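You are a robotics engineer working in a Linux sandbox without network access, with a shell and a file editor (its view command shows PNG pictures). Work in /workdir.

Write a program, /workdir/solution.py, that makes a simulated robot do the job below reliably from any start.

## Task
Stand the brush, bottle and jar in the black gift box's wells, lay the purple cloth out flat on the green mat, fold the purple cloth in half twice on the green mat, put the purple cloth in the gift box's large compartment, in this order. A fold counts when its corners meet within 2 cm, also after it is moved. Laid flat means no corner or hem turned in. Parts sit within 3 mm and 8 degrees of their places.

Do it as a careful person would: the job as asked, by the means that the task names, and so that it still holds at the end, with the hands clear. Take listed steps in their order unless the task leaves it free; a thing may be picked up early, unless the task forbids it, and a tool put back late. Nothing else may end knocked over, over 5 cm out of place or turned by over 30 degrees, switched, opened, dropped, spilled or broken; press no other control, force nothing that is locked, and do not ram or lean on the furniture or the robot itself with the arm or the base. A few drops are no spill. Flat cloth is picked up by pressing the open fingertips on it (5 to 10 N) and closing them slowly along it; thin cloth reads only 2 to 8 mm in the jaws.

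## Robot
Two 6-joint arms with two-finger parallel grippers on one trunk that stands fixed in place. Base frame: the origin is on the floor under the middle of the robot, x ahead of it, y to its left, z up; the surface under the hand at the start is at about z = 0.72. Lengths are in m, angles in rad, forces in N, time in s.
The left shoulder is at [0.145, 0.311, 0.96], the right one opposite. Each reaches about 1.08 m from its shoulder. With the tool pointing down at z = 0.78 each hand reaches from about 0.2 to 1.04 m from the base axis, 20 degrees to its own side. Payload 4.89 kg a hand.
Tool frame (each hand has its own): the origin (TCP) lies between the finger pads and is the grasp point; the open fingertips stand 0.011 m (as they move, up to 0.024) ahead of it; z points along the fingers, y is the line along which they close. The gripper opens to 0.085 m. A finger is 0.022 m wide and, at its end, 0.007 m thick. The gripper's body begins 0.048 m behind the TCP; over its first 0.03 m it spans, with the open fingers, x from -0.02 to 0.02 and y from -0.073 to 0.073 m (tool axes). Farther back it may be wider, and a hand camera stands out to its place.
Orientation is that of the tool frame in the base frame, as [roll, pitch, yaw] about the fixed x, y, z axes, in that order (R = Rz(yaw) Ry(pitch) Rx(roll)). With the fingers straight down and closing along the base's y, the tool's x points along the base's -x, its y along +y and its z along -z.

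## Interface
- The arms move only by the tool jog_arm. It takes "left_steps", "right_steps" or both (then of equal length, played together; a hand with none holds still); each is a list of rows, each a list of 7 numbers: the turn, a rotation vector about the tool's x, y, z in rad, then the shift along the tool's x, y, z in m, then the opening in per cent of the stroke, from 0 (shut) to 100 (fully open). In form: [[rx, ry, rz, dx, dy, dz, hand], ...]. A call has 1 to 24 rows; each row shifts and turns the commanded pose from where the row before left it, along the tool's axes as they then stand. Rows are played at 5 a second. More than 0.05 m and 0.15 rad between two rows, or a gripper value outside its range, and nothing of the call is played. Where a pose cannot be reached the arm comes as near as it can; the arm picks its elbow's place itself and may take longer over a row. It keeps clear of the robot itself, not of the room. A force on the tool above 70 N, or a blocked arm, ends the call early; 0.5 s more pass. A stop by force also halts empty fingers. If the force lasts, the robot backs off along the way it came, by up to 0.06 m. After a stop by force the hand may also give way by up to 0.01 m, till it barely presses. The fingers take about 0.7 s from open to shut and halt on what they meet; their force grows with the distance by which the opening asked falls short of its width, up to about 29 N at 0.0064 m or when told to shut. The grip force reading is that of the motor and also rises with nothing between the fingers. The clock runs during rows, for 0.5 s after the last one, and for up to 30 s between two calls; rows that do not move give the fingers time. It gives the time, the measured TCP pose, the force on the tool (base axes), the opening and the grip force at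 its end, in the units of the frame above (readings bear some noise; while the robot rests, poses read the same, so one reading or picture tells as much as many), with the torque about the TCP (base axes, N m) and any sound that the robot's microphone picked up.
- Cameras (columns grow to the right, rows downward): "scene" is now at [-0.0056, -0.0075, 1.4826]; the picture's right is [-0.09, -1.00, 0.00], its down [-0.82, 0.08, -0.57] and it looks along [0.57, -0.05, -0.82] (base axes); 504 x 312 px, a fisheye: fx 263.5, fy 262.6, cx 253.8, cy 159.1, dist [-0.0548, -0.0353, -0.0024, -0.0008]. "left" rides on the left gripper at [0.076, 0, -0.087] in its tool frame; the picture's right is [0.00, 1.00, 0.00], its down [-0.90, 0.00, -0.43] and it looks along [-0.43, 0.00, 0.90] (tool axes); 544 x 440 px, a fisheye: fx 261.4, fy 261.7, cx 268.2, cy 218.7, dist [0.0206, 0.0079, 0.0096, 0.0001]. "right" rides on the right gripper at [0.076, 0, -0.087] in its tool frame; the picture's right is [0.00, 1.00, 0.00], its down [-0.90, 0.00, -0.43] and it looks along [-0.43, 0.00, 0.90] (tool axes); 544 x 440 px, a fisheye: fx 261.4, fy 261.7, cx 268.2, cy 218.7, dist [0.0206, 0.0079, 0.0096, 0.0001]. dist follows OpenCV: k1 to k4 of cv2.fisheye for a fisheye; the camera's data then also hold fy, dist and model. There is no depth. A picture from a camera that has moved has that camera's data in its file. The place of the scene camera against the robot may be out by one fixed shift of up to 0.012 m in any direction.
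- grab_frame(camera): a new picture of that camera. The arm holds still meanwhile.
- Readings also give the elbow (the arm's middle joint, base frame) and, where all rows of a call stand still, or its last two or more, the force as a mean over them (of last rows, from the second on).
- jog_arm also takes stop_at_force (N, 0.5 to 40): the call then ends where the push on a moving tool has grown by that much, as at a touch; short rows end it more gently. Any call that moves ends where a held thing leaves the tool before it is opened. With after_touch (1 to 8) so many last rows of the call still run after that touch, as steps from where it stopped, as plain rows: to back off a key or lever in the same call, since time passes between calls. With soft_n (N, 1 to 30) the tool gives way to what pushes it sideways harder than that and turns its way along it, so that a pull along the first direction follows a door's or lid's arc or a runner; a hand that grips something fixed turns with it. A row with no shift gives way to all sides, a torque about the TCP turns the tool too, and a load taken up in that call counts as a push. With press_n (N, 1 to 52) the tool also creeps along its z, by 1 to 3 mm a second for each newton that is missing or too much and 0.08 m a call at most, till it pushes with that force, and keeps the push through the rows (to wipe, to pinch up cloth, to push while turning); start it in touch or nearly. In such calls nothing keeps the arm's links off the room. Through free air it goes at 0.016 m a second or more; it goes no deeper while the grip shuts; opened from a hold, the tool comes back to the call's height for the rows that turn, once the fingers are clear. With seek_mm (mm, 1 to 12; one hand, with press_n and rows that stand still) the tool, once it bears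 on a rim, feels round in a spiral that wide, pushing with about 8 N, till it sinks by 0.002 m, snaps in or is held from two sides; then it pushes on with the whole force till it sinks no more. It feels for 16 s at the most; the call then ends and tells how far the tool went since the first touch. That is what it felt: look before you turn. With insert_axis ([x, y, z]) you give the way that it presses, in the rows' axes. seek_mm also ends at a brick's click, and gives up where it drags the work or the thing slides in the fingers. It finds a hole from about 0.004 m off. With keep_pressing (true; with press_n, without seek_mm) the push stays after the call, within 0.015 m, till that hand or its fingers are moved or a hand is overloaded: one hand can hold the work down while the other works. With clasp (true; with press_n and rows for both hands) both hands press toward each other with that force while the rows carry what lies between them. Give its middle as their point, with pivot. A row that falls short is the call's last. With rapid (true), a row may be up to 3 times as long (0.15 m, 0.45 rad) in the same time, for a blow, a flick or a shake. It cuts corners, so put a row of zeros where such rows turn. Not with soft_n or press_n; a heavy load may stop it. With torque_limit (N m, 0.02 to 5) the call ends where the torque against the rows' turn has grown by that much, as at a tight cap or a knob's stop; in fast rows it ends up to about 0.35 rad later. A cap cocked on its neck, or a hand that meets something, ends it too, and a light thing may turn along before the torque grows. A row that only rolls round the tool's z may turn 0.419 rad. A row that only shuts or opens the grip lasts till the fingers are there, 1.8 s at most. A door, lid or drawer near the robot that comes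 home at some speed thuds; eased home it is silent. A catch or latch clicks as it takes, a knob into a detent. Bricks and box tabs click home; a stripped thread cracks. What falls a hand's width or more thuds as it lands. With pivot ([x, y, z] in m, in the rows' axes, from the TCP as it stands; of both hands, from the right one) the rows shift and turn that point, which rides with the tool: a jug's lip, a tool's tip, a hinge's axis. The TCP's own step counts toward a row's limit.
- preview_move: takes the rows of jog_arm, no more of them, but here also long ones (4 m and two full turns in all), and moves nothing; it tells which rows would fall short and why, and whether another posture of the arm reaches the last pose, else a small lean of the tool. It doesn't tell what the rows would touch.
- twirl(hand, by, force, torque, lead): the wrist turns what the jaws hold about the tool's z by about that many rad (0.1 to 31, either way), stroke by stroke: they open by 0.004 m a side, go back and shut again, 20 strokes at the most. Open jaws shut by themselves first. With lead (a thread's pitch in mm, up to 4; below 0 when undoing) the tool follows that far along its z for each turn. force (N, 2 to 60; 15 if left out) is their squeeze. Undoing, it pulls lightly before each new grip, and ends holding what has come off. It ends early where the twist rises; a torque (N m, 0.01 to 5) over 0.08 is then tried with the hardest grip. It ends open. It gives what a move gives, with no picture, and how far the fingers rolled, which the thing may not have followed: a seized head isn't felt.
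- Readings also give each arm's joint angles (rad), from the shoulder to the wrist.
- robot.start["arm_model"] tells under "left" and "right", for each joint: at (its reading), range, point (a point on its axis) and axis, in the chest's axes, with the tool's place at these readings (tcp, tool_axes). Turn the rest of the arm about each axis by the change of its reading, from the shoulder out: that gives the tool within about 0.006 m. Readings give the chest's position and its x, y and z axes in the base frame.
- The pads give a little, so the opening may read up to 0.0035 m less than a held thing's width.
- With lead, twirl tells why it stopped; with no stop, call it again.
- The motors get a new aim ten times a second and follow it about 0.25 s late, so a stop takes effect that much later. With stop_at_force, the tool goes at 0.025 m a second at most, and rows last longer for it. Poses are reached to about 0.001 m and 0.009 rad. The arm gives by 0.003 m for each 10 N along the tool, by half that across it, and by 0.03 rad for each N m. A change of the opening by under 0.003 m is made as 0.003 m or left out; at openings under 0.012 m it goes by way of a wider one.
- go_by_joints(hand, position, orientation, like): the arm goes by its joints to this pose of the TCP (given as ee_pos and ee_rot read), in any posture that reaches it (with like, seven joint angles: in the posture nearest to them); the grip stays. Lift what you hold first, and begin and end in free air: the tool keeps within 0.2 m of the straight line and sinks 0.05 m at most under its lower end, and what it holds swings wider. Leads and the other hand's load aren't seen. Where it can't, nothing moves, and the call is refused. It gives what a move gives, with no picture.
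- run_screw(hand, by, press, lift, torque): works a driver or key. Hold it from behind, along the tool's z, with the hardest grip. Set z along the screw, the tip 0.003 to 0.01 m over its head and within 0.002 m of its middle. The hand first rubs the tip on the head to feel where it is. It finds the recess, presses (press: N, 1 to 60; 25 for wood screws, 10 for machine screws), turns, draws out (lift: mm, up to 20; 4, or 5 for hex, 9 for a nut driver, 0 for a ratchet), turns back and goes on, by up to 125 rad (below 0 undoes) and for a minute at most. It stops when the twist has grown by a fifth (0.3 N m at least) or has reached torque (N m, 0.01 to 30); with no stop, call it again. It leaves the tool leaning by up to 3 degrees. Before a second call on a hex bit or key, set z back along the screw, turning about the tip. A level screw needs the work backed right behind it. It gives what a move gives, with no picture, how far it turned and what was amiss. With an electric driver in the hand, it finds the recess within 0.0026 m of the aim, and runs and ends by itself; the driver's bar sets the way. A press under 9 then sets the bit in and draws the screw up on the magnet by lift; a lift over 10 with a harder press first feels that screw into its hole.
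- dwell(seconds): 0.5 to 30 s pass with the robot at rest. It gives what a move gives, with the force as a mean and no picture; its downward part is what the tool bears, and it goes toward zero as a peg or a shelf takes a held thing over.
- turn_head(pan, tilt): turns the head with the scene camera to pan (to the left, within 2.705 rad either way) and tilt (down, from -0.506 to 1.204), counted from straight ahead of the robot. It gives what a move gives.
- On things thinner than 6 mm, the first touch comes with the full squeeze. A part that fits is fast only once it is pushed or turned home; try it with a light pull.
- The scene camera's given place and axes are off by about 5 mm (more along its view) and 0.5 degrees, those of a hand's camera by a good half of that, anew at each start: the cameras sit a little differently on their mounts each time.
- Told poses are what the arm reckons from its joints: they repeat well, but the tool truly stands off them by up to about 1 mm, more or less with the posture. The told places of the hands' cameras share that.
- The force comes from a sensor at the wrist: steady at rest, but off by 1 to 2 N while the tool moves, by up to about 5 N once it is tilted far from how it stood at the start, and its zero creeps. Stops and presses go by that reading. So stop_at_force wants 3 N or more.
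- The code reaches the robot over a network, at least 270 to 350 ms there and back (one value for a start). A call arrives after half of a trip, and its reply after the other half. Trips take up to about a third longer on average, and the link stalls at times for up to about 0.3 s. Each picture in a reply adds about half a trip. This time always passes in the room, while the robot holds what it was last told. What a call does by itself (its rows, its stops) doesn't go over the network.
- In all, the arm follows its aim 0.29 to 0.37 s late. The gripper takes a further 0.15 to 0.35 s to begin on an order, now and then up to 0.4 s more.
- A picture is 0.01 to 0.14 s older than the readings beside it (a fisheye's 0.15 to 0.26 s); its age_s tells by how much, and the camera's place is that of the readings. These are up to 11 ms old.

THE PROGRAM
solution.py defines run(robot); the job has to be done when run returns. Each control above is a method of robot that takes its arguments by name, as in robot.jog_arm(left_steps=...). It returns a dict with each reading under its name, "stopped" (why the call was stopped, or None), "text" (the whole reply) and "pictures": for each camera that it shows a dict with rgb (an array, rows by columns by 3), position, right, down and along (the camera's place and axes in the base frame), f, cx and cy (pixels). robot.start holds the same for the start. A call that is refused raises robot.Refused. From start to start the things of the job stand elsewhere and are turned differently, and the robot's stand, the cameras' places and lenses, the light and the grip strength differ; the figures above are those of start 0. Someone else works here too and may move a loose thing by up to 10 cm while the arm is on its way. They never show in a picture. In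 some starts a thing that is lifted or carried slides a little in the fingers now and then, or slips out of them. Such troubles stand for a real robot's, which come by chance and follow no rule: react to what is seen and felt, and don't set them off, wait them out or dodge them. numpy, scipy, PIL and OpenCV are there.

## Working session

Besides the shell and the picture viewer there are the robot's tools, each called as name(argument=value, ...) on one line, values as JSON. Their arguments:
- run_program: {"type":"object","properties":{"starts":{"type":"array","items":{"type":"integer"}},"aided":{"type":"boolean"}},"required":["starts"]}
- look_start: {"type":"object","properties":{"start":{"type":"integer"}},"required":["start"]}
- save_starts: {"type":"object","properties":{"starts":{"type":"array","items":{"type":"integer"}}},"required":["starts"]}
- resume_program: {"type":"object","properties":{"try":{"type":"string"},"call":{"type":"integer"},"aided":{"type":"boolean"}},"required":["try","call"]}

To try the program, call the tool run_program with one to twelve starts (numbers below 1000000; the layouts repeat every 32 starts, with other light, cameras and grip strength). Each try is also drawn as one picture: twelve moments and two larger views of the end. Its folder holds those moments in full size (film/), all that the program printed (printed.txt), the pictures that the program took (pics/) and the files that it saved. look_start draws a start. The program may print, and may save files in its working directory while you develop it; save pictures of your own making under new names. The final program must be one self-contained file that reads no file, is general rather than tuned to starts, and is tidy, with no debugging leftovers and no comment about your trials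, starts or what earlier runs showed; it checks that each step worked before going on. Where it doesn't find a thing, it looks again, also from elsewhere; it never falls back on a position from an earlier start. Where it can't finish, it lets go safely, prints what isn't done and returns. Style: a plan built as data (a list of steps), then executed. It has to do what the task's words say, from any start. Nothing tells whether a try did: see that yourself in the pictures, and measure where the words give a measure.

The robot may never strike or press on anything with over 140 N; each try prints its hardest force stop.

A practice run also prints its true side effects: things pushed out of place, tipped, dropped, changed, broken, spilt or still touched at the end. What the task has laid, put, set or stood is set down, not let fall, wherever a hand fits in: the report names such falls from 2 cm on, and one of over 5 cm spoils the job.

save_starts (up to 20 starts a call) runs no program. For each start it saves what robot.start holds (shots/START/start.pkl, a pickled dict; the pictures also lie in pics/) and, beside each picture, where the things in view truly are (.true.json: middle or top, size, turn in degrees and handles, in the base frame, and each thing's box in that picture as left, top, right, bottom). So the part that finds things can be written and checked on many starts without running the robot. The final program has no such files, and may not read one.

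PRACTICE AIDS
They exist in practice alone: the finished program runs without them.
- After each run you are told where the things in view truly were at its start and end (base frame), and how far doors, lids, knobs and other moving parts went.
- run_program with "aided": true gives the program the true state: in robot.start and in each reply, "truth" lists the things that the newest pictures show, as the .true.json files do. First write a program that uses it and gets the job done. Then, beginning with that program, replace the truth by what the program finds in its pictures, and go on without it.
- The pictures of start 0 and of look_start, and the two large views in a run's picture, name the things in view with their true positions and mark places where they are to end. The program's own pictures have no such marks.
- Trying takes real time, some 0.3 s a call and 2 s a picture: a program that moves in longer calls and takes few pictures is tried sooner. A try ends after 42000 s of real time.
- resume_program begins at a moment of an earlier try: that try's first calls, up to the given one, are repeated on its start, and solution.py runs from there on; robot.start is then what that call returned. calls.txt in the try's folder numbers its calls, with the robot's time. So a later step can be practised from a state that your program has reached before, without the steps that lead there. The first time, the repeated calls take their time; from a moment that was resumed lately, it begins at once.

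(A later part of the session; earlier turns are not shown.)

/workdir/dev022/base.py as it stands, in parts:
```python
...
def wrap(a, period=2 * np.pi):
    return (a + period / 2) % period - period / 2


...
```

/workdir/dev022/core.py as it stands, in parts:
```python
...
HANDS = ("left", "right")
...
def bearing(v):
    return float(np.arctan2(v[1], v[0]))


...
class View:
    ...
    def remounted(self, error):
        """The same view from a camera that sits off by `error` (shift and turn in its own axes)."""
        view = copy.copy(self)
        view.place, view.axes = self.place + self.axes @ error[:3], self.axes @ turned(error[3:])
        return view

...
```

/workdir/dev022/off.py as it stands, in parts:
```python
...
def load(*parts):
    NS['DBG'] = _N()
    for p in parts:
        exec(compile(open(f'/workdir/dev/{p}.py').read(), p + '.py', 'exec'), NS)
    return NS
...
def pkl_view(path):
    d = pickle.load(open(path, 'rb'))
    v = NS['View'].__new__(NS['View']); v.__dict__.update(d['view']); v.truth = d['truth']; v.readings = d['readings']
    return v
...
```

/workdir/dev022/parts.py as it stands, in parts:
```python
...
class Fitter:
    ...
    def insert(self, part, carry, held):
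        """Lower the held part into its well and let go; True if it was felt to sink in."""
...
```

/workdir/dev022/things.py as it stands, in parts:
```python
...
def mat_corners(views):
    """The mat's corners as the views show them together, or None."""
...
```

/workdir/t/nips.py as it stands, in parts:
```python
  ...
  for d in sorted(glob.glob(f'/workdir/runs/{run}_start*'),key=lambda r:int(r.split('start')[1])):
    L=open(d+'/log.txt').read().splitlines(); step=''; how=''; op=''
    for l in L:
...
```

```bash
cd /workdir; cat dev/sheet.py dev/dbg.py
```

```text
# ---------------------------------------------------------------- seeing the cloth

SIDE = 0.287                 # the cloth's edge

Tip = namedtuple("Tip", "place angle inward")


def purpleness(view):
    red, blue, _ = view.tints()
    return np.minimum(red + blue - 0.36, 2 * np.minimum(red + 0.03, blue - 0.15))


class Outline:
    """The cloth's outline from above, anticlockwise in even steps."""

    STEP = 0.002

    def __init__(self, points, cut_off):
        closed = np.vstack([points, points[:1]])
        run = np.append(0, np.cumsum(np.linalg.norm(np.diff(closed, axis=0), axis=1)))
        self.points = np.stack([np.interp(np.arange(0, run[-1], self.STEP), run, column) for column in closed.T], 1)
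        shape = (self.points * 1000).astype(np.float32)
        if cv2.contourArea(shape, oriented=True) < 0:
            self.points = self.points[::-1]
        moments = cv2.moments(shape)
        self.share = moments["m00"] * 1e-6 / SIDE ** 2
        self.centre = np.array([moments["m10"], moments["m01"]]) / moments["m00"] / 1000
        self.cut_off = cut_off
        self.corners = self._fitted_corners()
        self.sides = np.linalg.norm(np.roll(self.corners, -1, 0) - self.corners, axis=1)
        self.middle = self.corners.mean(0)
        self.outward = np.array([unit(corner - self.middle) for corner in self.corners])
        self.points_out = self.points[(self.points @ self.outward.T).argmax(0)]
        self.gaps = ((self.corners - self.points_out) * self.outward).sum(1)
        widths = [np.ptp(self.points[(self.points - point) @ way > -0.003] @ leftward(way)) for point, way in zip(self.points_out, self.outward)]
        self.faults = np.maximum(self.gaps, np.subtract(widths, 0.011))      # a corner that is turned in is blunt

    def _fitted_corners(self):
        """Where straight lines through the middle parts of the four sides meet."""
        rough, lines = rectangle_round(self.points), []
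        for start, end in zip(rough, np.roll(rough, -1, 0)):
            way, span = unit(end - start), length(end - start)
            along, inward = (self.points - start) @ way, (self.points - start) @ leftward(way)
            on_side = (np.abs(along / span - 0.5) < 0.36) & (inward < 0.03)
            if on_side.sum() < 12:
                return rough
            slope, offset = np.polyfit(along[on_side], inward[on_side], 1)
            normal = leftward(way) - np.clip(slope, -0.3, 0.3) * way
            lines.append((normal, normal @ start + offset))
        return np.array([np.linalg.solve([a[0], b[0]], [a[1], b[1]]) for a, b in zip(lines[-1:] + lines, lines)])

    def halving(self, way):
        """The middles of the two sides that `way` crosses, the second further that way."""
        middles = (self.corners + np.roll(self.corners, 1, 0)) / 2
        index = np.argmax([unit(each - self.middle) @ way for each in middles])
        return middles[index - 2], middles[index]

    def flaw(self):
        """By how much the outline falls short of the open cloth's: at a corner, along a hem or by being askew."""
        hems = np.linalg.norm(self.points_out - np.roll(self.points_out, 1, 0), axis=1)
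        diagonals = np.linalg.norm(self.corners[:2] - self.corners[2:], axis=1)
        return max(self.faults.max(), SIDE - 0.003 - hems.min(), np.ptp(diagonals) / 2 - 0.005, np.ptp(self.sides) - 0.007)

    def beside(self, tip, toward, distance):
        """The edge so far from a tip toward another place, and the way along it."""
        index = np.linalg.norm(self.points - tip, axis=1).argmin()
        steps = np.array([distance - 0.02, distance, distance + 0.02]) / self.STEP
        before, edge, after = min((self.points[(index + (side * steps).astype(int)) % len(self.points)] for side in (1, -1)),
                                  key=lambda points: length(points[2] - toward))
        return edge, unit(after - before)

    def depth(self, points):
        """How far inside the outline each point lies."""
        shape = (self.points * 1000).astype(np.float32)
        return np.array([cv2.pointPolygonTest(shape, tuple(point * 1000), True) for point in points]) / 1000

    def bends(self):
        """Every point of the outline, with the angle that it makes there."""
        ahead, behind = (np.arctan2(*(np.roll(self.points, shift, 0) - self.points).T[::-1]) for shift in (-12, 12))
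        angles = (behind - ahead) % (2 * np.pi)
        return list(map(Tip, self.points, angles, heading(ahead + angles / 2).T))

    def tips(self, bluntest=2.4):
        """The places where the outline comes to a point."""
        bends = self.bends()
        angles = np.array([bend.angle for bend in bends])
        sharpest = ndimage.minimum_filter1d(angles, 18, mode="wrap")
        return [bends[i] for i in np.flatnonzero((angles == sharpest) & (angles < max(bluntest, angles.min() + 0.01)))]

    def shoulders(self, grip):
        """Where cloth that trails from `grip` stands out most to either side of its tail, the wider side first."""
        rays = self.points - grip
        reach = np.linalg.norm(rays, axis=1)
        spread = (reach > 0.65 * reach.max()) * np.arctan2(rays @ leftward(rays[reach.argmax()]), rays @ rays[reach.argmax()])
        return [self.bends()[i] for i in sorted((spread.argmax(), spread.argmin()), key=lambda i: -abs(spread[i]))]

    def hems(self):
        """Pairs of tips that may be the two ends of one hem, each with how much speaks against that."""
        found = []
        for first, second in itertools.permutations(self.tips(2.5), 2):
            way, span = unit(second.place - first.place), length(second.place - first.place)
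            if not 0.72 * SIDE < span < 1.08 * SIDE or leftward(way) @ (self.centre - first.place) < 0:
                continue
            bulge = np.abs(self.depth(np.linspace(first.place, second.place, 12))).max()
            inward = [unit(leftward(way) + way), unit(leftward(way) - way)]
            skew = sum(abs(wrap(bearing(tip.inward) - bearing(ideal))) + 0.5 * abs(tip.angle - 1.65)
                       for tip, ideal in zip((first, second), inward))
            ends = [Tip(tip.place, tip.angle, unit(tip.inward + ideal)) for tip, ideal in zip((first, second), inward)]
            found.append((skew + 25 * bulge + 30 * max(0.0, 0.96 * SIDE - span), ends))
        return found


def cloth_outline(views, near, half=0.4, cell=0.0015, z=TABLE + 0.002):
    """The outline that all the views agree on, or None where they show no cloth."""
    chart = Chart(near, half, cell, z)
    score = np.min([np.where(view.shows(chart.points), view.sample(purpleness(view), chart.points), np.inf) for view in views], 0)
    unseen = np.isinf(score)
    mask = ndimage.binary_opening(ndimage.binary_closing((score > 0) & ~unseen, iterations=2))
    for points, area in chart.patches(mask)[:1]:
        if area > 0.003:
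            columns, rows = chart.cells(points).round().astype(int).T
            cut_off = ndimage.binary_dilation(unseen, iterations=3, border_value=1)[rows, columns].any()
            return Outline(ndimage.gaussian_filter1d(points, 1.0, axis=0, mode="wrap"), bool(cut_off))
    return None

import time, os, pickle, traceback
class _Dbg:
    def __init__(self):
        self.f = open('log.txt', 'w'); self.n = 0; self.arms = None; self.truth = {}; self.t0 = time.time(); self.views = 0
        os.makedirs('d', exist_ok=True)
    def now(self):
        return self.arms.readings['t'] if self.arms else 0
    def log(self, *a):
        with np.printoptions(precision=4, suppress=True, linewidth=200):
            print('%6.1f' % self.now(), *a, file=self.f, flush=True)
    def note(self, r):
        for t in r.get('truth') or []:
            self.truth[t['name']] = t
    def saw(self, arms, cam, view):
        self.arms = arms; self.note(arms.readings); self.views += 1
        view.id = self.views; view.cam = cam; self.last = view
        pickle.dump(dict(view={k: v for k, v in view.__dict__.items()}, truth=dict(self.truth), readings={k: v for k, v in arms.readings.items() if k not in ('pictures', 'truth', 'text', 'arm_model')}), open('d/v%03d.pkl' % self.views, 'wb'))
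    def corners(self):
        t = self.truth.get('purple cloth')
        return None if t is None else np.array(t['own_corners'])
    def cloth(self, tag):
        t = self.truth.get('purple cloth')
        if t:
            c = np.array(t['own_corners'])
            self.log(tag, 'TRUE open', t['lies_open'], 'top', t['top_z'], 'sides', np.linalg.norm(c - np.roll(c, -1, 0), axis=1).round(3), t['own_corners'], {k: v for k, v in t.items() if k not in ('name','centre','corners','own_corners','lies_open','top_z','box')})
    def pic(self, tag, view, centre, half=0.27, marks=(), outline=None, z=0.722, size=360):
        ch = Chart(centre, half, 2 * half / size, z)
        im = view.sample(view.rgb, ch.points).copy()
        P = lambda p: tuple(int(round(x)) for x in ch.cells(p[:2]))
        if outline is not None:
            for p in outline[::3]: cv2.circle(im, P(p), 0, (255, 255, 255), -1)
        c = self.corners()
        if c is not None:
            for p in c: cv2.circle(im, P(p), 4, (255, 255, 0), 1)
        for p in marks: cv2.drawMarker(im, P(p), (255, 0, 0), cv2.MARKER_CROSS, 9, 1)
        im = np.ascontiguousarray(im.transpose(1, 0, 2)[::-1, ::-1])
        self.save(tag, im)
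    def save(self, tag, im):
        self.n += 1
        cv2.imwrite('d/%03d_%s.png' % (self.n, tag), im[..., ::-1])
    NAMES = {'brush': 'velvet brush', 'bottle': 'cleaner bottle', 'jar': 'stylus gel jar'}
    def box(self, box, share):
        t = self.truth.get('black gift box')
        self.log('box', round(share, 2), t and ((box.place - t['centre'] + UP * 0.015) * 1000).round(1), t and round(np.degrees(wrap(bearing(box.axes[:, 0]) - np.radians(t['yaw']))), 1), 'tilt', round(np.degrees(box.tilt()), 1))
    def part(self, tag, part, frame, overlap):
        t = self.truth.get(self.NAMES[part.name])
        self.log(tag, part.name, round(overlap, 2), frame and t and ((frame(UP * part.height / 2) - t['centre']) * 1000).round(1), frame and round(np.degrees(frame.tilt())), t and t['tilt'])
    def inhand(self, tag, fitter, part, hand, held):
        v = fitter.arms.look(hand); t = self.truth.get(self.NAMES[part.name]); tool = fitter.arms.frame(hand)
        want = tool * held.inverse(); f, o = part_closely(part, [v], want, (3, 1.5, 0.8)); m = UP * part.height / 2
        self.log('  inhand', tag, 'v', v.id, 'true', t and ((t['centre'] - want(m)) @ tool.axes * 1000).round(1), t and t['tilt'], 'seen', ((f(m) - want(m)) @ tool.axes * 1000).round(1), round(o, 2), 'open', fitter.arms.opening(hand))
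        self.save(tag + part.name, v.rgb[100:380, 130:410])
    def seat(self, part):
        t, b = self.truth.get(self.NAMES[part.name]), self.truth.get('black gift box')
        if t and b:
            self.log('  TRUE seat', part.name, ((np.array(t['centre']) - b['centre'] + UP * (0.015 - part.height / 2)) @ turned(UP * np.radians(b['yaw'])) * 1000).round(1), 'tilt', t['tilt'], 'box', b['centre'], b['yaw'])
    def state(self, tag, room, outline=None, half=0.22, marks=()):
        """true corners in the table's frame (out, to_box, height), mm"""
        t = self.truth.get('purple cloth')
        if t:
            c = np.array(t['own_corners']); r = np.c_[(c[:, :2] - room.mat) @ room.out, (c[:, :2] - room.mat) @ room.to_box, c[:, 2] - TABLE]
            self.log(tag, 'v', self.views, 'open', t['lies_open'], 'top', round((t['top_z'] - TABLE) * 1000), 'sides', (np.linalg.norm(c - np.roll(c, -1, 0), axis=1) * 1000).round().astype(int), 'dg', (np.linalg.norm(c[:2] - c[2:], axis=1) * 1000).round().astype(int), (r * 1000).round().astype(int).tolist())
        if outline is not None:
            self.log('     seen', round(outline.share, 2), (outline.sides * 1000).round().astype(int), 'gaps', (outline.gaps * 1000).round().astype(int), (outline.faults * 1000).round().astype(int), 'flaw', round(outline.flaw() * 1000, 1))
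            self.pic(tag, self.last, outline.centre, half, marks, None)
    def held(self, tag, arms, hands, way, pic=False):
        """true corners against the fingertips (along way, leftward, up), mm"""
        self.truth.pop('purple cloth', None); v = arms.look(hands[0])
        if self.corners() is None: arms.look('scene')
        c = self.corners()
        if c is None: return
        for h in hands:
            d = c - arms.frame(h)(UP * 0.024); near = np.argsort(np.linalg.norm(d, axis=1))[:2 if len(hands) == 2 else 4]
            self.log('    ', tag, h, 'opening', arms.opening(h), (np.c_[d[near, :2] @ way, d[near, :2] @ leftward(way), d[near, 2]] * 1000).round().astype(int).tolist())
        if pic: self.save(tag, v.rgb[60:400, 100:440])
    def rel(self, tag, arms, hands, way, pic=False):
        """all true corners against the middle of the fingertips (along way, leftward, up), mm"""
        self.truth.pop('purple cloth', None); v = arms.look(hands[0])
        if self.corners() is None: arms.look('scene')
        c = self.corners()
        if c is None: return
        d = c - np.mean([arms.frame(h)(UP * 0.024) for h in hands], 0)
        self.log('    ', tag, 'v', v.id, [arms.opening(h) for h in hands], (np.c_[d[:, :2] @ way, d[:, :2] @ leftward(way), d[:, 2]] * 1000).round().astype(int).tolist())
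        if pic: self.save(tag, v.rgb[20:420, 40:504])
    first = 0.0; packet = False
    def closeup(self, tag, hands, xy, height):
        hands.watch(hands.room.handiest(xy), xy, height, (-1.3, 1.3)); self.log('     closeup', tag, 'v', self.views)
    def folded(self, times, way):
        c = self.corners()
        if c is None: return 0.0
        R = np.c_[way, leftward(way)]
        if times == 1:
            pairs = min(([(0, 1), (3, 2)], [(0, 3), (1, 2)]), key=lambda ps: sum(length(c[a] - c[b]) for a, b in ps))
            self.log('FOLDED1', [(round(length(c[a] - c[b]) * 1000), (np.append((c[a] - c[b])[:2] @ R, (c[a] - c[b])[2]) * 1000).round().astype(int).tolist()) for a, b in pairs])
            return max(length(c[a] - c[b]) for a, b in pairs)
        else:
            self.log('FOLDED2', round(np.linalg.norm(c[:, None] - c, axis=2).max() * 1000), (np.c_[(c - c.mean(0))[:, :2] @ R, c[:, 2] - TABLE] * 1000).round().astype(int).tolist())
DBG = _Dbg()
START = int(os.getcwd().split('start')[-1]) if 'start' in os.getcwd() else 0
```

```bash
cd /workdir; cat dev/room.py; wc -l dev/*.py
```

```text
# ---------------------------------------------------------------- the workplace

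def free_from(obstacles, middle, way, half):
    """How far the obstacles keep from an oblong round `middle`, with its first side along `way`."""
    return (np.abs((obstacles[:, :2] - middle) @ np.transpose([way, leftward(way)])) - half).max(1).min()


class Workplace:
    """What is known of the table, and the ways of looking at it."""

    HIGH = TABLE + 0.38      # over everything on and beside the table
    LOW = TABLE + 0.14       # over everything on the box's board
    HANDY = 0.55             # how far ahead of the robot both hands work best
    TABLE_END = 0.745        # from the mat's middle, past the box; tall furniture stands beyond

    def __init__(self, robot):
        self.arms = Arms(robot)
        self.mat = self.box = self.board = self.box_hand = None
        self.parts, self.filled = {}, set()
        self.dice = np.random.default_rng(0)

    def spot(self, out, along):
        """The place so far out from the mat's middle, and so far along toward the box."""
        return self.mat + out * self.out + along * self.to_box

    def parking(self, hand):
        """Where a hand waits: high up before its shoulder, and well aside of the mat."""
        aside = self.arms.shoulder[hand][1]
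        if self.box_hand:
            aside = max(aside, self.spot(self.middle, 0.5 if hand == self.box_hand else -0.45)[1], key=lambda y: y * aside)
        return pose((0.5, aside), self.HIGH + 0.08)

    def route(self, hand, q, aside):
        """A way to q over everything on the table; it rises and sinks so far `aside`, toward the arm's own side."""
        arms, now = self.arms, self.arms.pose(hand)
        z = max(q[2], self.HIGH if length(now[:2] - q[:2]) > 0.33 or now[2] > self.HIGH else self.LOW)
        if not aside:
            return [arms.drawn_in(hand, arms.raised(hand, z)), arms.drawn_in(hand, shifted(q, z=z - q[2])), q]
        side = np.array([0.0, np.copysign(aside, arms.shoulder[hand][1])])
        ends = [shifted(each, z=max(self.LOW - each[2], 0.0)) for each in (now, q)]
        first, last = (shifted(each, side * (each[2] < self.HIGH)) for each in ends)
        over = [arms.drawn_in(hand, shifted(each, z=max(z - each[2], 0.0))) for each in (first, last)]
        return [ends[0], first, *over, last, ends[1], q]

    def best_routes(self, *choices):
        """The routes, to one of these choices of {hand: pose}, that keep the arms well apart with the least detour."""
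        options = []
        for aside, poses in itertools.product((0.0, 0.12, 0.22), choices):
            routes = {hand: self.route(hand, q, aside) for hand, q in poses.items()}
            options.append((min(self.arms.least_gap(routes), 0.025) - 0.04 * aside, routes))
            if options[-1][0] > 0.02:
                break
        return max(options, key=lambda each: each[0])[1]

    def bring(self, poses, grip=None, staying=()):
        """Take hands to their poses, clear of each other; park any other that is not `staying`."""
        arms, parked = self.arms, {hand: self.parking(hand) for hand in HANDS if hand not in staying}
        parkers = {hand: q for hand, q in parked.items() if hand not in poses and length(arms.pose(hand) - q) > 0.03}
        if parkers and poses and arms.least_gap({hand: self.route(hand, q, 0.0) for hand, q in {**poses, **parkers}.items()}) < 0.03:
            arms.move(self.best_routes(parkers, parked), rest=2)
            parkers = {}
        if poses or parkers:
            arms.move(self.best_routes({**poses, **parkers}), None if grip is None else dict.fromkeys(poses, grip), rest=2)

    def park(self):
        """Take both hands out of the way; one after the other where they hinder each other."""
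        arms = self.arms
        try:
            return self.bring({})
        except Stuck:
            pass
        for aside in (0.22, 0.0, 0.12):
            for hand in sorted(HANDS, key=lambda hand: arms.place(hand)[0]):
                with contextlib.suppress(Trouble):
                    arms.move({hand: self.route(hand, self.parking(hand), aside)})

    def crowding(self, hand, q):
        """How deep the arm would come into the room beside the table, or into the other arm's, with the hand at q."""
        points = self.arms.links(hand, q)
        beyond = (points[:, :2] - self.mat) @ self.to_box - self.TABLE_END + 0.08
        return max(0.0, np.minimum(beyond, self.HIGH - points[:, 2]).max(), 0.38 - length(q[:2] - self.arms.shoulder[OTHER[hand]][:2]))

    def handiest(self, xy):
        """The hand that works at xy with the least strain."""
        def strain(hand):
            q = pose(xy, TABLE + 0.05)
            return self.arms.stretch(hand, q) + 1.5 * self.crowding(hand, self.arms.within_reach(hand, q))
        return min(HANDS, key=strain)

    def views_of(self, hand, xy, z, turns):
        """Pictures with the hand above xy and its wrist turned several ways."""
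        arms = self.arms
        ahead = arms.azimuth(hand, xy)
        turns = sorted(turns, reverse=bool(arms.pose(hand)[3] > ahead))
        views = []
        for turn in turns:
            self.bring({hand: pose(xy, z, ahead + turn)}, arms.grip[hand] if arms.squeeze(hand) > 3 else STROKE)
            views.append(arms.look(hand))
        return views

    def head_views(self, pans=(0.45, -0.45, 0.0), tilt=0.92):
        self.park()
        views = []
        for pan in pans:
            self.arms.call("turn_head", pan=pan, tilt=tilt)
            views.append(self.arms.look("scene"))
        return views

    def survey(self, attempt):
        """Find the mat, the box and its board with the head's camera."""
        views = self.head_views(np.array([0.45, -0.45, 0.0]) * (1 + 0.5 * attempt), 0.92 + 0.15 * (-1) ** attempt * attempt)
        corners = mat_corners(views)
        if corners is None:
            raise Trouble("the green mat is not in sight")
        self.mat = corners.mean(0)
        score, self.box = max((box_roughly(view, self.mat, 0.6) for view in views), key=lambda found: found[0])
        if score < 0.5:
            raise Trouble("the gift box is not in sight")
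        self.board = board_edge(views, self.box.place)
        ways = [unit(side) for side in corners - np.roll(corners, 1, 0)]
        self.to_box = max(ways, key=lambda way: way @ (self.box.place[:2] - self.mat))
        self.out = max(leftward(self.to_box), -leftward(self.to_box), key=lambda way: way[0])
        self.left = leftward(self.out)
        self.box_hand = "left" if self.to_box @ self.left > 0 else "right"
        self.middle = self.HANDY - self.mat @ self.out
        DBG.log("mat", self.mat, "out", self.out, "box", score, self.box.place)  # dbg

    def calibrate(self, attempt):
        """Measure how each hand's camera sits on its mount, and its colour cast, from views of the mat."""
        arms = self.arms
        for hand in HANDS:
            offset = self.mat - arms.shoulder[hand][:2]
            centre = self.mat - unit(offset) * np.clip(length(offset) - 0.65, -0.06, 0.12)
            arms.mount[hand], arms.tinge[hand], views = np.zeros(6), (0.0, 0.0), []
            for turn, aside, height in ((-2.0, 0.07, 0.28), (0.0, -0.07, 0.28), (2.0, 0.07, 0.28), (2.2, -0.05, 0.14),
                                        (0.7, 0.06, 0.14), (-0.7, -0.06, 0.14), (-2.2, 0.0, 0.14)):
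                xy = centre + aside * leftward(unit(offset))
                views += self.views_of(hand, xy, TABLE + height + 0.01 * attempt, [turn])
            error = mount_error(views, centre)
            DBG.log("mount", hand, error * 1000)  # dbg
            if length(error[:3]) > 0.016 or length(error[3:]) > 0.035:
                raise Trouble(f"the {hand} camera's views of the mat do not agree")
            arms.mount[hand], arms.tinge[hand] = error, colour_cast(views)
            DBG.log("tinge", np.round(arms.tinge[hand], 2))  # dbg

    def spot_box(self, hand, attempt):
        """Roughly where the box has gone, as seen from high above it or else by the head."""
        views = self.head_views() if attempt % 2 else self.views_of(hand, self.box.place[:2], self.HIGH, [0.75 * attempt])
        score, box = max((box_roughly(view, self.box.place, 0.17) for view in views), key=lambda found: found[0])
        DBG.log("spot box", score, box.place)  # dbg
        return box if score > 0.4 else self.box

    def find_box(self, hand):
        """Measure where the box stands now, looking wider for it if it has gone from its place."""
        guess = self.box
        for attempt in range(4):
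            views = self.views_of(hand, guess((0.09, 0.0, 0.0))[:2], self.LOW + 0.01, (-1.57, 0.0, 1.57))
            box, share = box_nearby(views, guess, self.filled)
            DBG.box(box, share)  # dbg
            if share > 0.55 and length(box.place - guess.place) < 0.03:
                for part in PARTS:
                    if part.well in self.filled:
                        self.parts[part.name] = box * self.box.inverse() * self.parts[part.name]
                self.box = box
                return views
            guess = box if share > 0.55 else self.spot_box(hand, attempt)
        raise Trouble("the gift box could not be measured")

    def find_part(self, part):
        """Find roughly where a part is, with ever wider looks."""
        known = self.parts.get(part.name)
        centre = self.box.place[:2] if known is None else known.place[:2]
        away = unit(centre - self.arms.shoulder[self.handiest(centre)][:2])
        for xy in (centre, centre + 0.15 * away, (centre + self.mat) / 2, centre - 0.15 * away):
            views = self.views_of(self.handiest(xy), xy, self.HIGH - 0.03, (-2.0, 0.0, 2.0))
            for each in PARTS:
                if each is part or each.name not in self.parts:
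                    frame, overlap = spot_part(each, views, xy, 0.42)
                    DBG.part("spot", each, frame, overlap)  # dbg
                    if overlap > 0.45:
                        self.parts[each.name] = frame
                    elif each is part:
                        self.parts.pop(part.name, None)
            if part.name in self.parts:
                return
        raise Trouble(f"the {part.name} is not in sight")

    def measure_part(self, part, hand):
        """Measure a part from close by; False if it is not near where it was last seen."""
        for _ in range(3):
            xy = self.parts[part.name](UP * part.height / 2)[:2]
            views = self.views_of(hand, xy, self.LOW, (-1.57, 0.0, 1.57))
            frame, overlap = spot_part(part, views, xy, 0.14)
            if overlap > 0.45:
                frame, overlap = part_closely(part, views, frame, (1.5, 0.8))
            DBG.part("measure", part, frame, overlap)  # dbg
            if overlap <= 0.45:
                return False
            self.parts[part.name] = frame
            if length(frame(UP * part.height / 2)[:2] - xy) < 0.025 and overlap > 0.58:
                return True
        return False

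    def floor(self, xy):
        """How far above the table the fingertips would come to bear at xy."""
        inside = (np.abs(self.box.inverse()(at_height(xy, TABLE))[:2]) < BOX[:2] / 2).all()
        return self.box(COMPARTMENT)[2] - TABLE if inside else 0.0

    def obstacles(self, but=None):
        """Points on the box, the parts and the board; for work on a part, without that part and the board."""
        rim = oblong(BOX[:2] - BOX_WALL, 0.004)[0]
        clouds = [self.box(at_height(rim, z)) for z in (BOX[2], BOX[2] - 0.012)] + [self.board] * (but is None)
        for part in PARTS:
            if part is not but and part.name in self.parts:
                points = np.vstack([piece.points for piece in part.pieces])
                if not part.round:
                    points = at_height(oblong((part.width, 0.1), 0.005)[0], part.height)
                clouds.append(self.parts[part.name](points))
        return np.vstack(clouds)

    def within_mat(self, points):
        """How far the points keep within the mat's edges."""
        return (MAT / 2 - np.abs((points - self.mat) @ np.transpose([self.out, self.to_box]))).min()
    12 dev/aid.py
   239 dev/arms.py
   141 dev/base.py
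   264 dev/cloth.py
   201 dev/core.py
   101 dev/dbg.py
    30 dev/e1.py
    34 dev/e10.py
    43 dev/e11.py
    47 dev/e12.py
    16 dev/e13.py
    47 dev/e14.py
    61 dev/e15.py
    24 dev/e16.py
    33 dev/e17.py
    23 dev/e2.py
    51 dev/e3.py
   123 dev/e4.py
   118 dev/e5.py
   275 dev/e6.py
    37 dev/e7.py
    16 dev/e8.py
    23 dev/e9.py
   223 dev/fold.py
    19 dev/grid.py
    16 dev/mont.py
    33 dev/off.py
   207 dev/old13_cloth.py
    99 dev/old13_fold.py
   180 dev/old13_pinch.py
   308 dev/old_cloth.py
   257 dev/old_core.py
   154 dev/old_pinch.py
    78 dev/old_sheet.py
   270 dev/parts.py
   268 dev/pinch.py
    57 dev/plan.py
   224 dev/room.py
   125 dev/sheet.py
  1743 dev/sol_013.py
   285 dev/things.py
  6505 total
```

```bash
cd /workdir; sed -n 1,90p dev/things.py; cat dev/off.py; cat t/sub.py; cat t/mock.py; cat t/cz.py | head -40
```

```text
# ---------------------------------------------------------------- seeing the mat

MAT = np.array([0.42, 0.44])     # its depth, and its width toward the gift box
MAT_GREEN = np.array([-0.6, -0.26])


def greenness(view):
    red, blue, _ = view.tints()
    return np.minimum(-red - 0.2, -blue - 0.06)


def mat_corners(views):
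    """The mat's corners as the views show them together, or None."""
    chart = Chart((0.6, 0.0), 0.9, 0.004)
    green = np.any([view.shows(chart.points) & (view.sample(greenness(view), chart.points) > 0) for view in views], 0)
    for outline, area in chart.patches(ndimage.binary_opening(ndimage.binary_closing(green), iterations=3))[:1]:
        corners = rectangle_round(outline)
        sides = np.linalg.norm(corners - np.roll(corners, 1, 0), axis=1)
        if area > 0.11 and 0.37 < sides.min() and sides.max() < 0.5:
            return corners
    return None


def colour_cast(views):
    """By how much a camera's red and blue are off, as told by the mat's green in its views."""
    samples = [np.stack(view.tints()[:2], -1)[ndimage.binary_erosion(greenness(view) > 0, iterations=2)] for view in views]
    return tuple(np.clip(np.median(np.vstack(samples + [MAT_GREEN]), 0) - MAT_GREEN, -0.15, 0.15).tolist())


def mount_error(views, centre):
    """How a hand's camera sits off its told place: what makes the mat's lines fall together in its views."""
    points = Chart(centre, 0.2, 0.002).points
    on_mat = np.array([view.shows(points) & ndimage.binary_erosion(
        ndimage.binary_closing(view.sample(greenness(view), points) > 0, iterations=2), iterations=5) for view in views])
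    used = on_mat & (on_mat.sum(0) > 1)
    error = np.zeros(6)
    for blur in (0.005, 0.002, 0.001):
        lines = []
        for view in views:
            light, width = view.tints()[2], blur * view.focal[0] / (view.place[2] - TABLE)
            ridges = cv2.morphologyEx(light, cv2.MORPH_TOPHAT, np.ones((5, 5), np.uint8))
            lines.append(cv2.GaussianBlur(ridges, (0, 0), width))

        def misfit(x):
            layers = np.array([view.remounted(x).sample(image, points) for view, image in zip(views, lines)])
            layers /= (layers * used).sum((1, 2), keepdims=True) / (used.sum((1, 2), keepdims=True) + 1e-9) + 1e-9
            spread = (layers - (layers * used).sum(0) / np.maximum(used.sum(0), 1))[used]
            return np.concatenate([spread, x[:3] / 0.002, x[3:] / 0.004])
        error = refine(misfit, error, np.repeat([0.15 * blur, 0.5 * blur], 3), 6)
    return error


# ---------------------------------------------------------------- seeing the gift box

# The box's frame lies under its middle; x runs toward the insert with the wells.
BOX = np.array([0.29, 0.2, 0.03])
BOARD = np.array([0.31, 0.34, 0.008])    # the box stands on a board
BOX_WALL, BOX_FLOOR, WELL_FLOOR, INSERT_TOP = 0.003, 0.004, 0.008, 0.016
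COMPARTMENT = np.array([-0.045, 0.0, BOX_FLOOR])
LONG_WELL, WIDE_WELL, NARROW_WELL = (0.095, 0.0337), (0.074, -0.06), (0.12, -0.06)


def ring(radius, count=24):
    return radius * heading(np.arange(count) * 2 * np.pi / count).T


def oblong(size, spacing):
    """Points along an oblong's sides, and the outward way at each."""
    points, ways = [], []
    for way in np.array([(1, 0), (0, 1), (-1, 0), (0, -1)]):
        reach = abs(leftward(way) @ size) / 2 - spacing / 2
        for along in np.linspace(-reach, reach, int(2 * reach / spacing) + 1):
            points.append(way * np.asarray(size) / 2 + along * leftward(way))
            ways.append(way)
    return np.array(points), np.array(ways, float)


def box_edges(filled):
    """Points on the box's sharp edges but for those of the filled wells, and the way to the dark side of each."""
    outer, inner = oblong(BOX[:2] - 0.002, 0.008), oblong(BOX[:2] - 2 * BOX_WALL, 0.008)
    wells = {LONG_WELL: oblong((0.036, 0.102), 0.004), WIDE_WELL: (ring(0.017), ring(1)), NARROW_WELL: (ring(0.015), ring(1))}
    edges = [(outer[0], BOX[2], -outer[1]), (inner[0], BOX[2], inner[1])]
    edges += [(rim + well, INSERT_TOP, -outward) for well, (rim, outward) in wells.items() if well not in filled]
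    return np.vstack([at_height(xy, z) for xy, z, _ in edges]), np.vstack([at_height(way, 0) for *_, way in edges])


def box_roughly(view, near, half):
    """Where a dark rim round a pale compartment and a grey insert fits best, and how well."""
    chart = Chart(near, half + 0.19, 0.005, TABLE + 0.027)
"""offline helpers"""
import sys, json, pickle, glob, os
sys.path.insert(0, '/workdir/dev')
import numpy as np, cv2
from PIL import Image
NS = {}
class _N:
    def __getattr__(s, k): return lambda *a, **k: None
def load(*parts):
    NS['DBG'] = _N()
    for p in parts:
        exec(compile(open(f'/workdir/dev/{p}.py').read(), p + '.py', 'exec'), NS)
    return NS
def file_view(path):
    j = json.load(open(path + '.json'))
    j = j.get('camera', j)
    j['rgb'] = np.array(Image.open(path + '.png').convert('RGB'))
    v = NS['View'](j, None, (0., 0.)); v.opening = None if 'scene' in path else 100
    return v
def pkl_view(path):
    d = pickle.load(open(path, 'rb'))
    v = NS['View'].__new__(NS['View']); v.__dict__.update(d['view']); v.truth = d['truth']; v.readings = d['readings']
    return v
def show(ims, cols, name='/workdir/v/a.png', labels=None):
    h = max(i.shape[0] for i in ims); w = max(i.shape[1] for i in ims)
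    rows = (len(ims) + cols - 1) // cols
    W = np.zeros((rows * h, cols * w, 3), np.uint8)
    for k, i in enumerate(ims):
        if i.ndim == 2: i = np.dstack([i] * 3)
        i = np.ascontiguousarray(i.astype(np.uint8))
        if labels: cv2.putText(i, str(labels[k]), (2, 11), cv2.FONT_HERSHEY_PLAIN, 0.9, (255, 255, 0), 1)
        W[(k // cols) * h:(k // cols) * h + i.shape[0], (k % cols) * w:(k % cols) * w + i.shape[1]] = i
    cv2.imwrite(name, W[..., ::-1]); print(W.shape)
def sub(path, old, new, count=1):
    s = open(path).read()
    assert s.count(old) >= 1, (path, old)
    open(path, 'w').write(s.replace(old, new, count))
def between(path, first, last, new):
    """replace from the start of `first` up to (not including) `last`"""
    s = open(path).read(); i = s.index(first); j = len(s) if last is None else s.index(last, i + 1)
    open(path, 'w').write(s[:i] + new + s[j:])
"""dry run of the cloth steps on a kinematic stand-in (no physics)"""
import sys, os, pickle, json, glob
import numpy as np
sys.path.insert(0,'/workdir/t')
os.makedirs('/tmp/mock_start4',exist_ok=True); os.chdir('/tmp/mock_start4')
src=open('/workdir/solution.py').read(); exec(compile(src,'solution.py','exec'),globals())
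def truth_of(s):
    T={}
    for f in glob.glob(f'/workdir/shots/{s}/pics/*.true.json'):
        j=json.load(open(f))
        for t in (j if isinstance(j,list) else j['things']): T[t['name']]=t
    return T
class Mock:
    class Refused(Exception): pass
    def __init__(s,n):
        s.start=pickle.load(open(f'/workdir/shots/{n}/start.pkl','rb')); s.r={k:v for k,v in s.start.items() if k!='pictures'}; s.worst=(9,); s.lean=0; s.short=0
    def reply(s,**k): return dict(s.r,text='',**k)
    def frame(s,h): return Frame(s.r[h+'_ee_pos'],Rotation.from_euler('xyz',s.r[h+'_ee_rot']).as_matrix())
    def jog_arm(s,**k):
        stopped=None; hands=[h for h in HANDS if h+'_steps' in k]
        for i in range(len(k[hands[0]+'_steps'])):
            for h in hands:
                row=np.array(k[h+'_steps'][i]); m=3 if k.get('rapid') else 1
                if length(row[:3])>0.15*m and not (length(row[:2])<1e-6 and abs(row[2])<0.419) or length(row[3:6])>0.05*m or not -1e-9<=row[6]<=100+1e-9: raise s.Refused(str(row))
                old=s.frame(h); f=old*Frame(row[3:6],turned(row[:3])); op=row[6]*0.00085
                if 'stop_at_force' in k and (f(UP*fingertip(op))[2]<TABLE+0.001 or f.place[2]>0.95 and i>2): stopped='touch'
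                s.r[h+'_ee_pos']=f.place; s.r[h+'_ee_rot']=Rotation.from_matrix(f.axes).as_euler('xyz')
                s.r[h+'_opening']=max(op,0.007); s.r[h+'_grasp_force']=20*(op==0)
                dy=wrap(pose_of(f)[3]-pose_of(old)[3]-s.arms.posture(h,pose_of(f))[0]+s.arms.posture(h,pose_of(old))[0])
                j=list(s.r[h+'_joint angles']); j[6]+=dy*(1 if h=='left' else -1); s.r[h+'_joint angles']=j
                if os.environ.get('X') and (length(pose_of(f)[4:])>0.8 or s.arms.stretch(h,pose_of(f))>0.012): print(h,pose_of(f).round(2),round(s.arms.stretch(h,pose_of(f)),3),[x.name for x in traceback.extract_stack()[-8:-3]])
                s.lean=max(s.lean,length(pose_of(f)[4:])); s.short=max(s.short,s.arms.stretch(h,pose_of(f)))
            a=s.arms.apart({h:pose_of(s.frame(h)) for h in HANDS}); s.worst=min(s.worst,(round(a,3),traceback.extract_stack()[-5].name,traceback.extract_stack()[-6].name))
            if a<0 and os.environ.get('W'): print(round(a,3),traceback.extract_stack()[-5].name,traceback.extract_stack()[-6].name,[pose_of(s.frame(h)).round(2).tolist() for h in HANDS])
            s.r['t']+=0.2
            if stopped: break
        s.r['t']+=1
        return s.reply(stopped=stopped)
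    def grab_frame(s,camera): return s.reply(pictures=s.start['pictures'],stopped=None)
    def turn_head(s,**k): return s.reply(stopped=None)
def poly(c,pts,room): 
    P=np.array([c+room.out*a+room.left*b for a,b in pts]); return Outline(np.vstack([np.linspace(a,b,40,endpoint=False) for a,b in zip(P,np.roll(P,-1,0))]),False)
def setup(n):
    T=truth_of(n); r=Mock(n); room=Workplace(r); r.arms=room.arms; b=T['black gift box']; DBG.arms=room.arms; DBG.truth=T
    room.box=Frame(np.array(b['centre'])-UP*0.015,turned(UP*np.radians(b['yaw']))); room.mat=np.array(T['green mat']['top'][:2])
    room.to_box=max([heading(np.radians(T['green mat']['yaw'])+k*np.pi/2) for k in range(4)],key=lambda w:w@(room.box.place[:2]-room.mat))
    room.out=max(leftward(room.to_box),-leftward(room.to_box),key=lambda w:w[0]); room.left=leftward(room.out)
    room.box_hand='left' if room.to_box@room.left>0 else 'right'; room.middle=0.55-room.mat@room.out
    bd=T.get('care set board'); c=np.array(bd.get('centre',bd.get('top'))[:2]) if bd else room.mat+0.39*room.to_box
    room.board=at_height(c+oblong(BOARD[:2],0.005)[0]@np.array([heading(np.radians(bd['yaw'])),leftward(heading(np.radians(bd['yaw'])))] if bd else [room.to_box,room.out]),TABLE+0.008)
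    return T,r,room
if __name__=='__main__':
  for n in map(int,sys.argv[1:]):
    T,r,room=setup(n); H=Pincher(room); S=Spreader(H); F=Folder(H); V['cap']=1e9; t0=time.time()
    for p in PARTS: room.parts[p.name]=Fitter(room).seat(p)
    h=SIDE/2; sq=[(h,h),(-h,h),(-h,-h),(h,-h)]; sg=1 if room.box_hand=='left' else -1
    script=[lambda xy:poly(np.array(T['purple cloth']['centre'][:2]),[(0.1,0),(0,0.06),(-0.07,0),(0,-0.08)],room)]*2+[
      lambda xy:poly(xy,[(0,-0.3*sg),(0.06,-0.05*sg),(0,0.03*sg),(-0.06,-0.05*sg)],room),
      lambda xy:poly(xy,[(-0.06,0),(0.14,-0.19),(0.14,0.19)],room),
      lambda xy:poly(xy,[(h,0.1),(-h,0.1),(-h,-0.1),(h,-0.1)],room),
      lambda xy:poly(xy,[(0.1,h),(-0.13,h),(-0.13,-h),(0.1,-h)],room),
      ] if os.environ.get('FULL') else [lambda xy:poly(S.work_spot(),sq,room)]*2
    def rect(xy,lead,a,b):
        P=np.array([xy+lead*a*i+leftward(lead)*b*j for i,j in ((1,1),(-1,1),(-1,-1),(1,-1))]); return Outline(np.vstack([np.linspace(p,q,40,endpoint=False) for p,q in zip(P,np.roll(P,-1,0))]),False)
    def cloth_outline(views,near,*a,**k):
        xy=np.array(near[:2])
        if len(F.folds)==2: return rect(xy,F.folds[1],h/2,h/2)
        if len(F.folds)==1: return rect(xy,F.folds[0],h/2,h)
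        return script.pop(0)(xy) if script else poly(xy,sq,room)
    marks=[]
    def log(*a):
        if a[0]=='TROUBLE': print('   ',n,a[1],[f.name for f in traceback.extract_tb(a[1].__traceback__)])
        elif os.environ.get('L') and isinstance(a[0],str) and a[0].strip() in ('laying','slide','iron','take fold','stowing','stow hand','pat'):
            with np.printoptions(precision=2,suppress=True): print(*a)
    DBG.log=log
    def mark(t): marks.append('%s %.3f %.2f'%(t,r.worst[0],r.lean)); r.worst=(9,); r.lean=0
    st=Pincher.still_there; Pincher.still_there=lambda s,*a: st(s,*a) or True; room.find_box=lambda h:None; hr=F.hem_reaches; F.hem_reaches=lambda h:(hr(h),[0.13])[1]
    try:
        V.update(variant(int(os.environ.get('K',n)))); V["cap"]=1e9; S.lay_flat(0); o=H.find(); mark('flat')
        for i in range(4): o.faults[:]=np.eye(4)[i]*0.01+0.005; S.iron(o); o=H.find()
        mark('iron'); F.fold_once(0); mark('f1'); F.fold_again(0); mark('f2'); F.stow(0); mark('stow'); res='ok'
    except Trouble as t: res=str(t)+str([f.name for f in traceback.extract_tb(t.__traceback__)])
    except IndexError: res='script ran out'
    Pincher.still_there=st
    print(n,res,len(script),'t',round(r.r['t']),' | '.join(marks),'short',round(r.short,3),'work',S.work_spot().round(2),'mat',room.mat.round(2),S.mat_spot().round(2),round(time.time()-t0))
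import sys; sys.path.insert(0,'/workdir/dev')
from off import *
N=load('core','things')
ims=[];labs=[]
for a in sys.argv[2:]:
    r,s,n,k=a.split(':'); v=pkl_view(f'/workdir/runs/{r}_start{s}/d/v{int(n):03d}.pkl')
    c=np.array(v.truth['purple cloth']['own_corners'])[int(k)]
    p=v.project(c); x,y=p.round().astype(int); h=int(0.04*260/np.linalg.norm(c-v.place))
    im=cv2.copyMakeBorder(v.rgb,h,h,h,h,cv2.BORDER_CONSTANT)[y:y+2*h,x:x+2*h]
    im=cv2.resize(np.clip(im*1.6,0,255).astype(np.uint8),(240,240),interpolation=cv2.INTER_CUBIC); cv2.circle(im,(120,120),3,(255,255,0),1)
    ims.append(im); labs.append(a+' z%d'%((c[2]-.72)*1000))
show(ims,int(sys.argv[1]),labels=labs)
```

```bash
cd /workdir; cat > t/mt.py <<'E'
import sys,re; sys.path.insert(0,'/workdir/dev')
from off import *
N=load('core','things'); globals().update(N)
for d in sorted(glob.glob('runs/022_start*')):
    vs=[pkl_view(f'{d}/d/v{i:03d}.pkl') for i in range(1,18)]
    log=open(d+'/log.txt').read()
    mounts={m[0]:np.array(m[1].split(),float)/1000 for m in re.findall(r'mount (\w+) \[(.*?)\]',log)}
    tin={m[0]:None for m in mounts.items()}
    T=vs[-1].truth['green mat']; c0=np.array(T['top'][:2]); yaw=np.radians(T['yaw'])
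    def rep(c):
        if c is None: return None
        s=np.linalg.norm(c-np.roll(c,1,0),axis=1)
        return ((c.mean(0)-c0)*1000).round(1).tolist(),(s[:2]*1000).round().tolist(),round(np.degrees(wrap(bearing(c[1]-c[0])-yaw,np.pi/2)),2)
    hv={h:[v.remounted(mounts[h]) for v in vs if v.cam==h] for h in HANDS}
    print(d[-7:],'head',rep(mat_corners([v for v in vs if v.cam=='scene'])),'hands',rep(mat_corners(hv['left'][:3]+hv['right'][:3])),rep(mat_corners(hv['left']+hv['right'])), T.get('size'))
E
python t/mt.py
```

```text
start32 head ([0.0, 6.0], [436.0, 416.0], np.float64(0.0)) hands ([0.0, 0.0], [440.0, 416.0], np.float64(0.0)) ([0.0, 0.0], [440.0, 416.0], np.float64(0.0)) [0.44, 0.42]
start37 head ([2.0, 8.0], [436.0, 428.0], np.float64(0.0)) hands ([0.0, -0.0], [436.0, 416.0], np.float64(0.0)) ([0.0, -0.0], [436.0, 416.0], np.float64(0.0)) [0.44, 0.42]
start38 head ([-2.0, 10.0], [448.0, 428.0], np.float64(0.0)) hands ([0.0, 0.0], [436.0, 416.0], np.float64(0.0)) ([0.0, 0.0], [436.0, 416.0], np.float64(0.0)) [0.44, 0.42]
start40 head ([-4.0, -2.0], [424.0, 440.0], np.float64(0.0)) hands ([0.0, -2.0], [440.0, 416.0], np.float64(0.0)) ([0.0, -2.0], [440.0, 416.0], np.float64(0.0)) [0.44, 0.42]
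start41 head ([0.0, -4.0], [436.0, 416.0], np.float64(0.0)) hands ([0.0, 0.0], [436.0, 416.0], np.float64(0.0)) ([0.0, 0.0], [436.0, 416.0], np.float64(0.0)) [0.44, 0.42]
start43 head ([-8.0, 10.0], [440.0, 420.0], np.float64(0.0)) hands ([0.0, -0.0], [436.0, 420.0], np.float64(0.0)) ([0.0, -0.0], [436.0, 420.0], np.float64(0.0)) [0.44, 0.42]
start44 head ([4.0, -6.0], [440.0, 416.0], np.float64(0.0)) hands ([0.0, -2.0], [440.0, 416.0], np.float64(0.0)) ([0.0, -2.0], [440.0, 416.0], np.float64(0.0)) [0.44, 0.42]
start46 head ([-4.0, 8.0], [416.0, 436.0], np.float64(0.0)) hands ([0.0, 0.0], [436.0, 416.0], np.float64(0.0)) ([0.0, -2.0], [440.0, 416.0], np.float64(0.0)) [0.44, 0.42]
start47 head ([14.0, 2.0], [444.0, 432.0], np.float64(0.0)) hands ([0.0, 0.0], [440.0, 420.0], np.float64(0.0)) ([0.0, 0.0], [440.0, 420.0], np.float64(0.0)) [0.44, 0.42]
start49 head ([6.0, 10.0], [436.0, 420.0], np.float64(0.0)) hands ([0.0, 2.0], [436.0, 416.0], np.float64(0.0)) ([2.0, 2.0], [436.0, 420.0], np.float64(0.0)) [0.44, 0.42]
start53 head ([0.0, -4.0], [436.0, 416.0], np.float64(0.0)) hands ([0.0, 0.0], [436.0, 416.0], np.float64(0.0)) ([0.0, 0.0], [436.0, 416.0], np.float64(0.0)) [0.44, 0.42]
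start83 head ([-12.0, -4.0], [432.0, 412.0], np.float64(0.0)) hands ([-0.0, -2.0], [420.0, 436.0], np.float64(0.0)) ([-0.0, -2.0], [420.0, 436.0], np.float64(0.0)) [0.44, 0.42]
```

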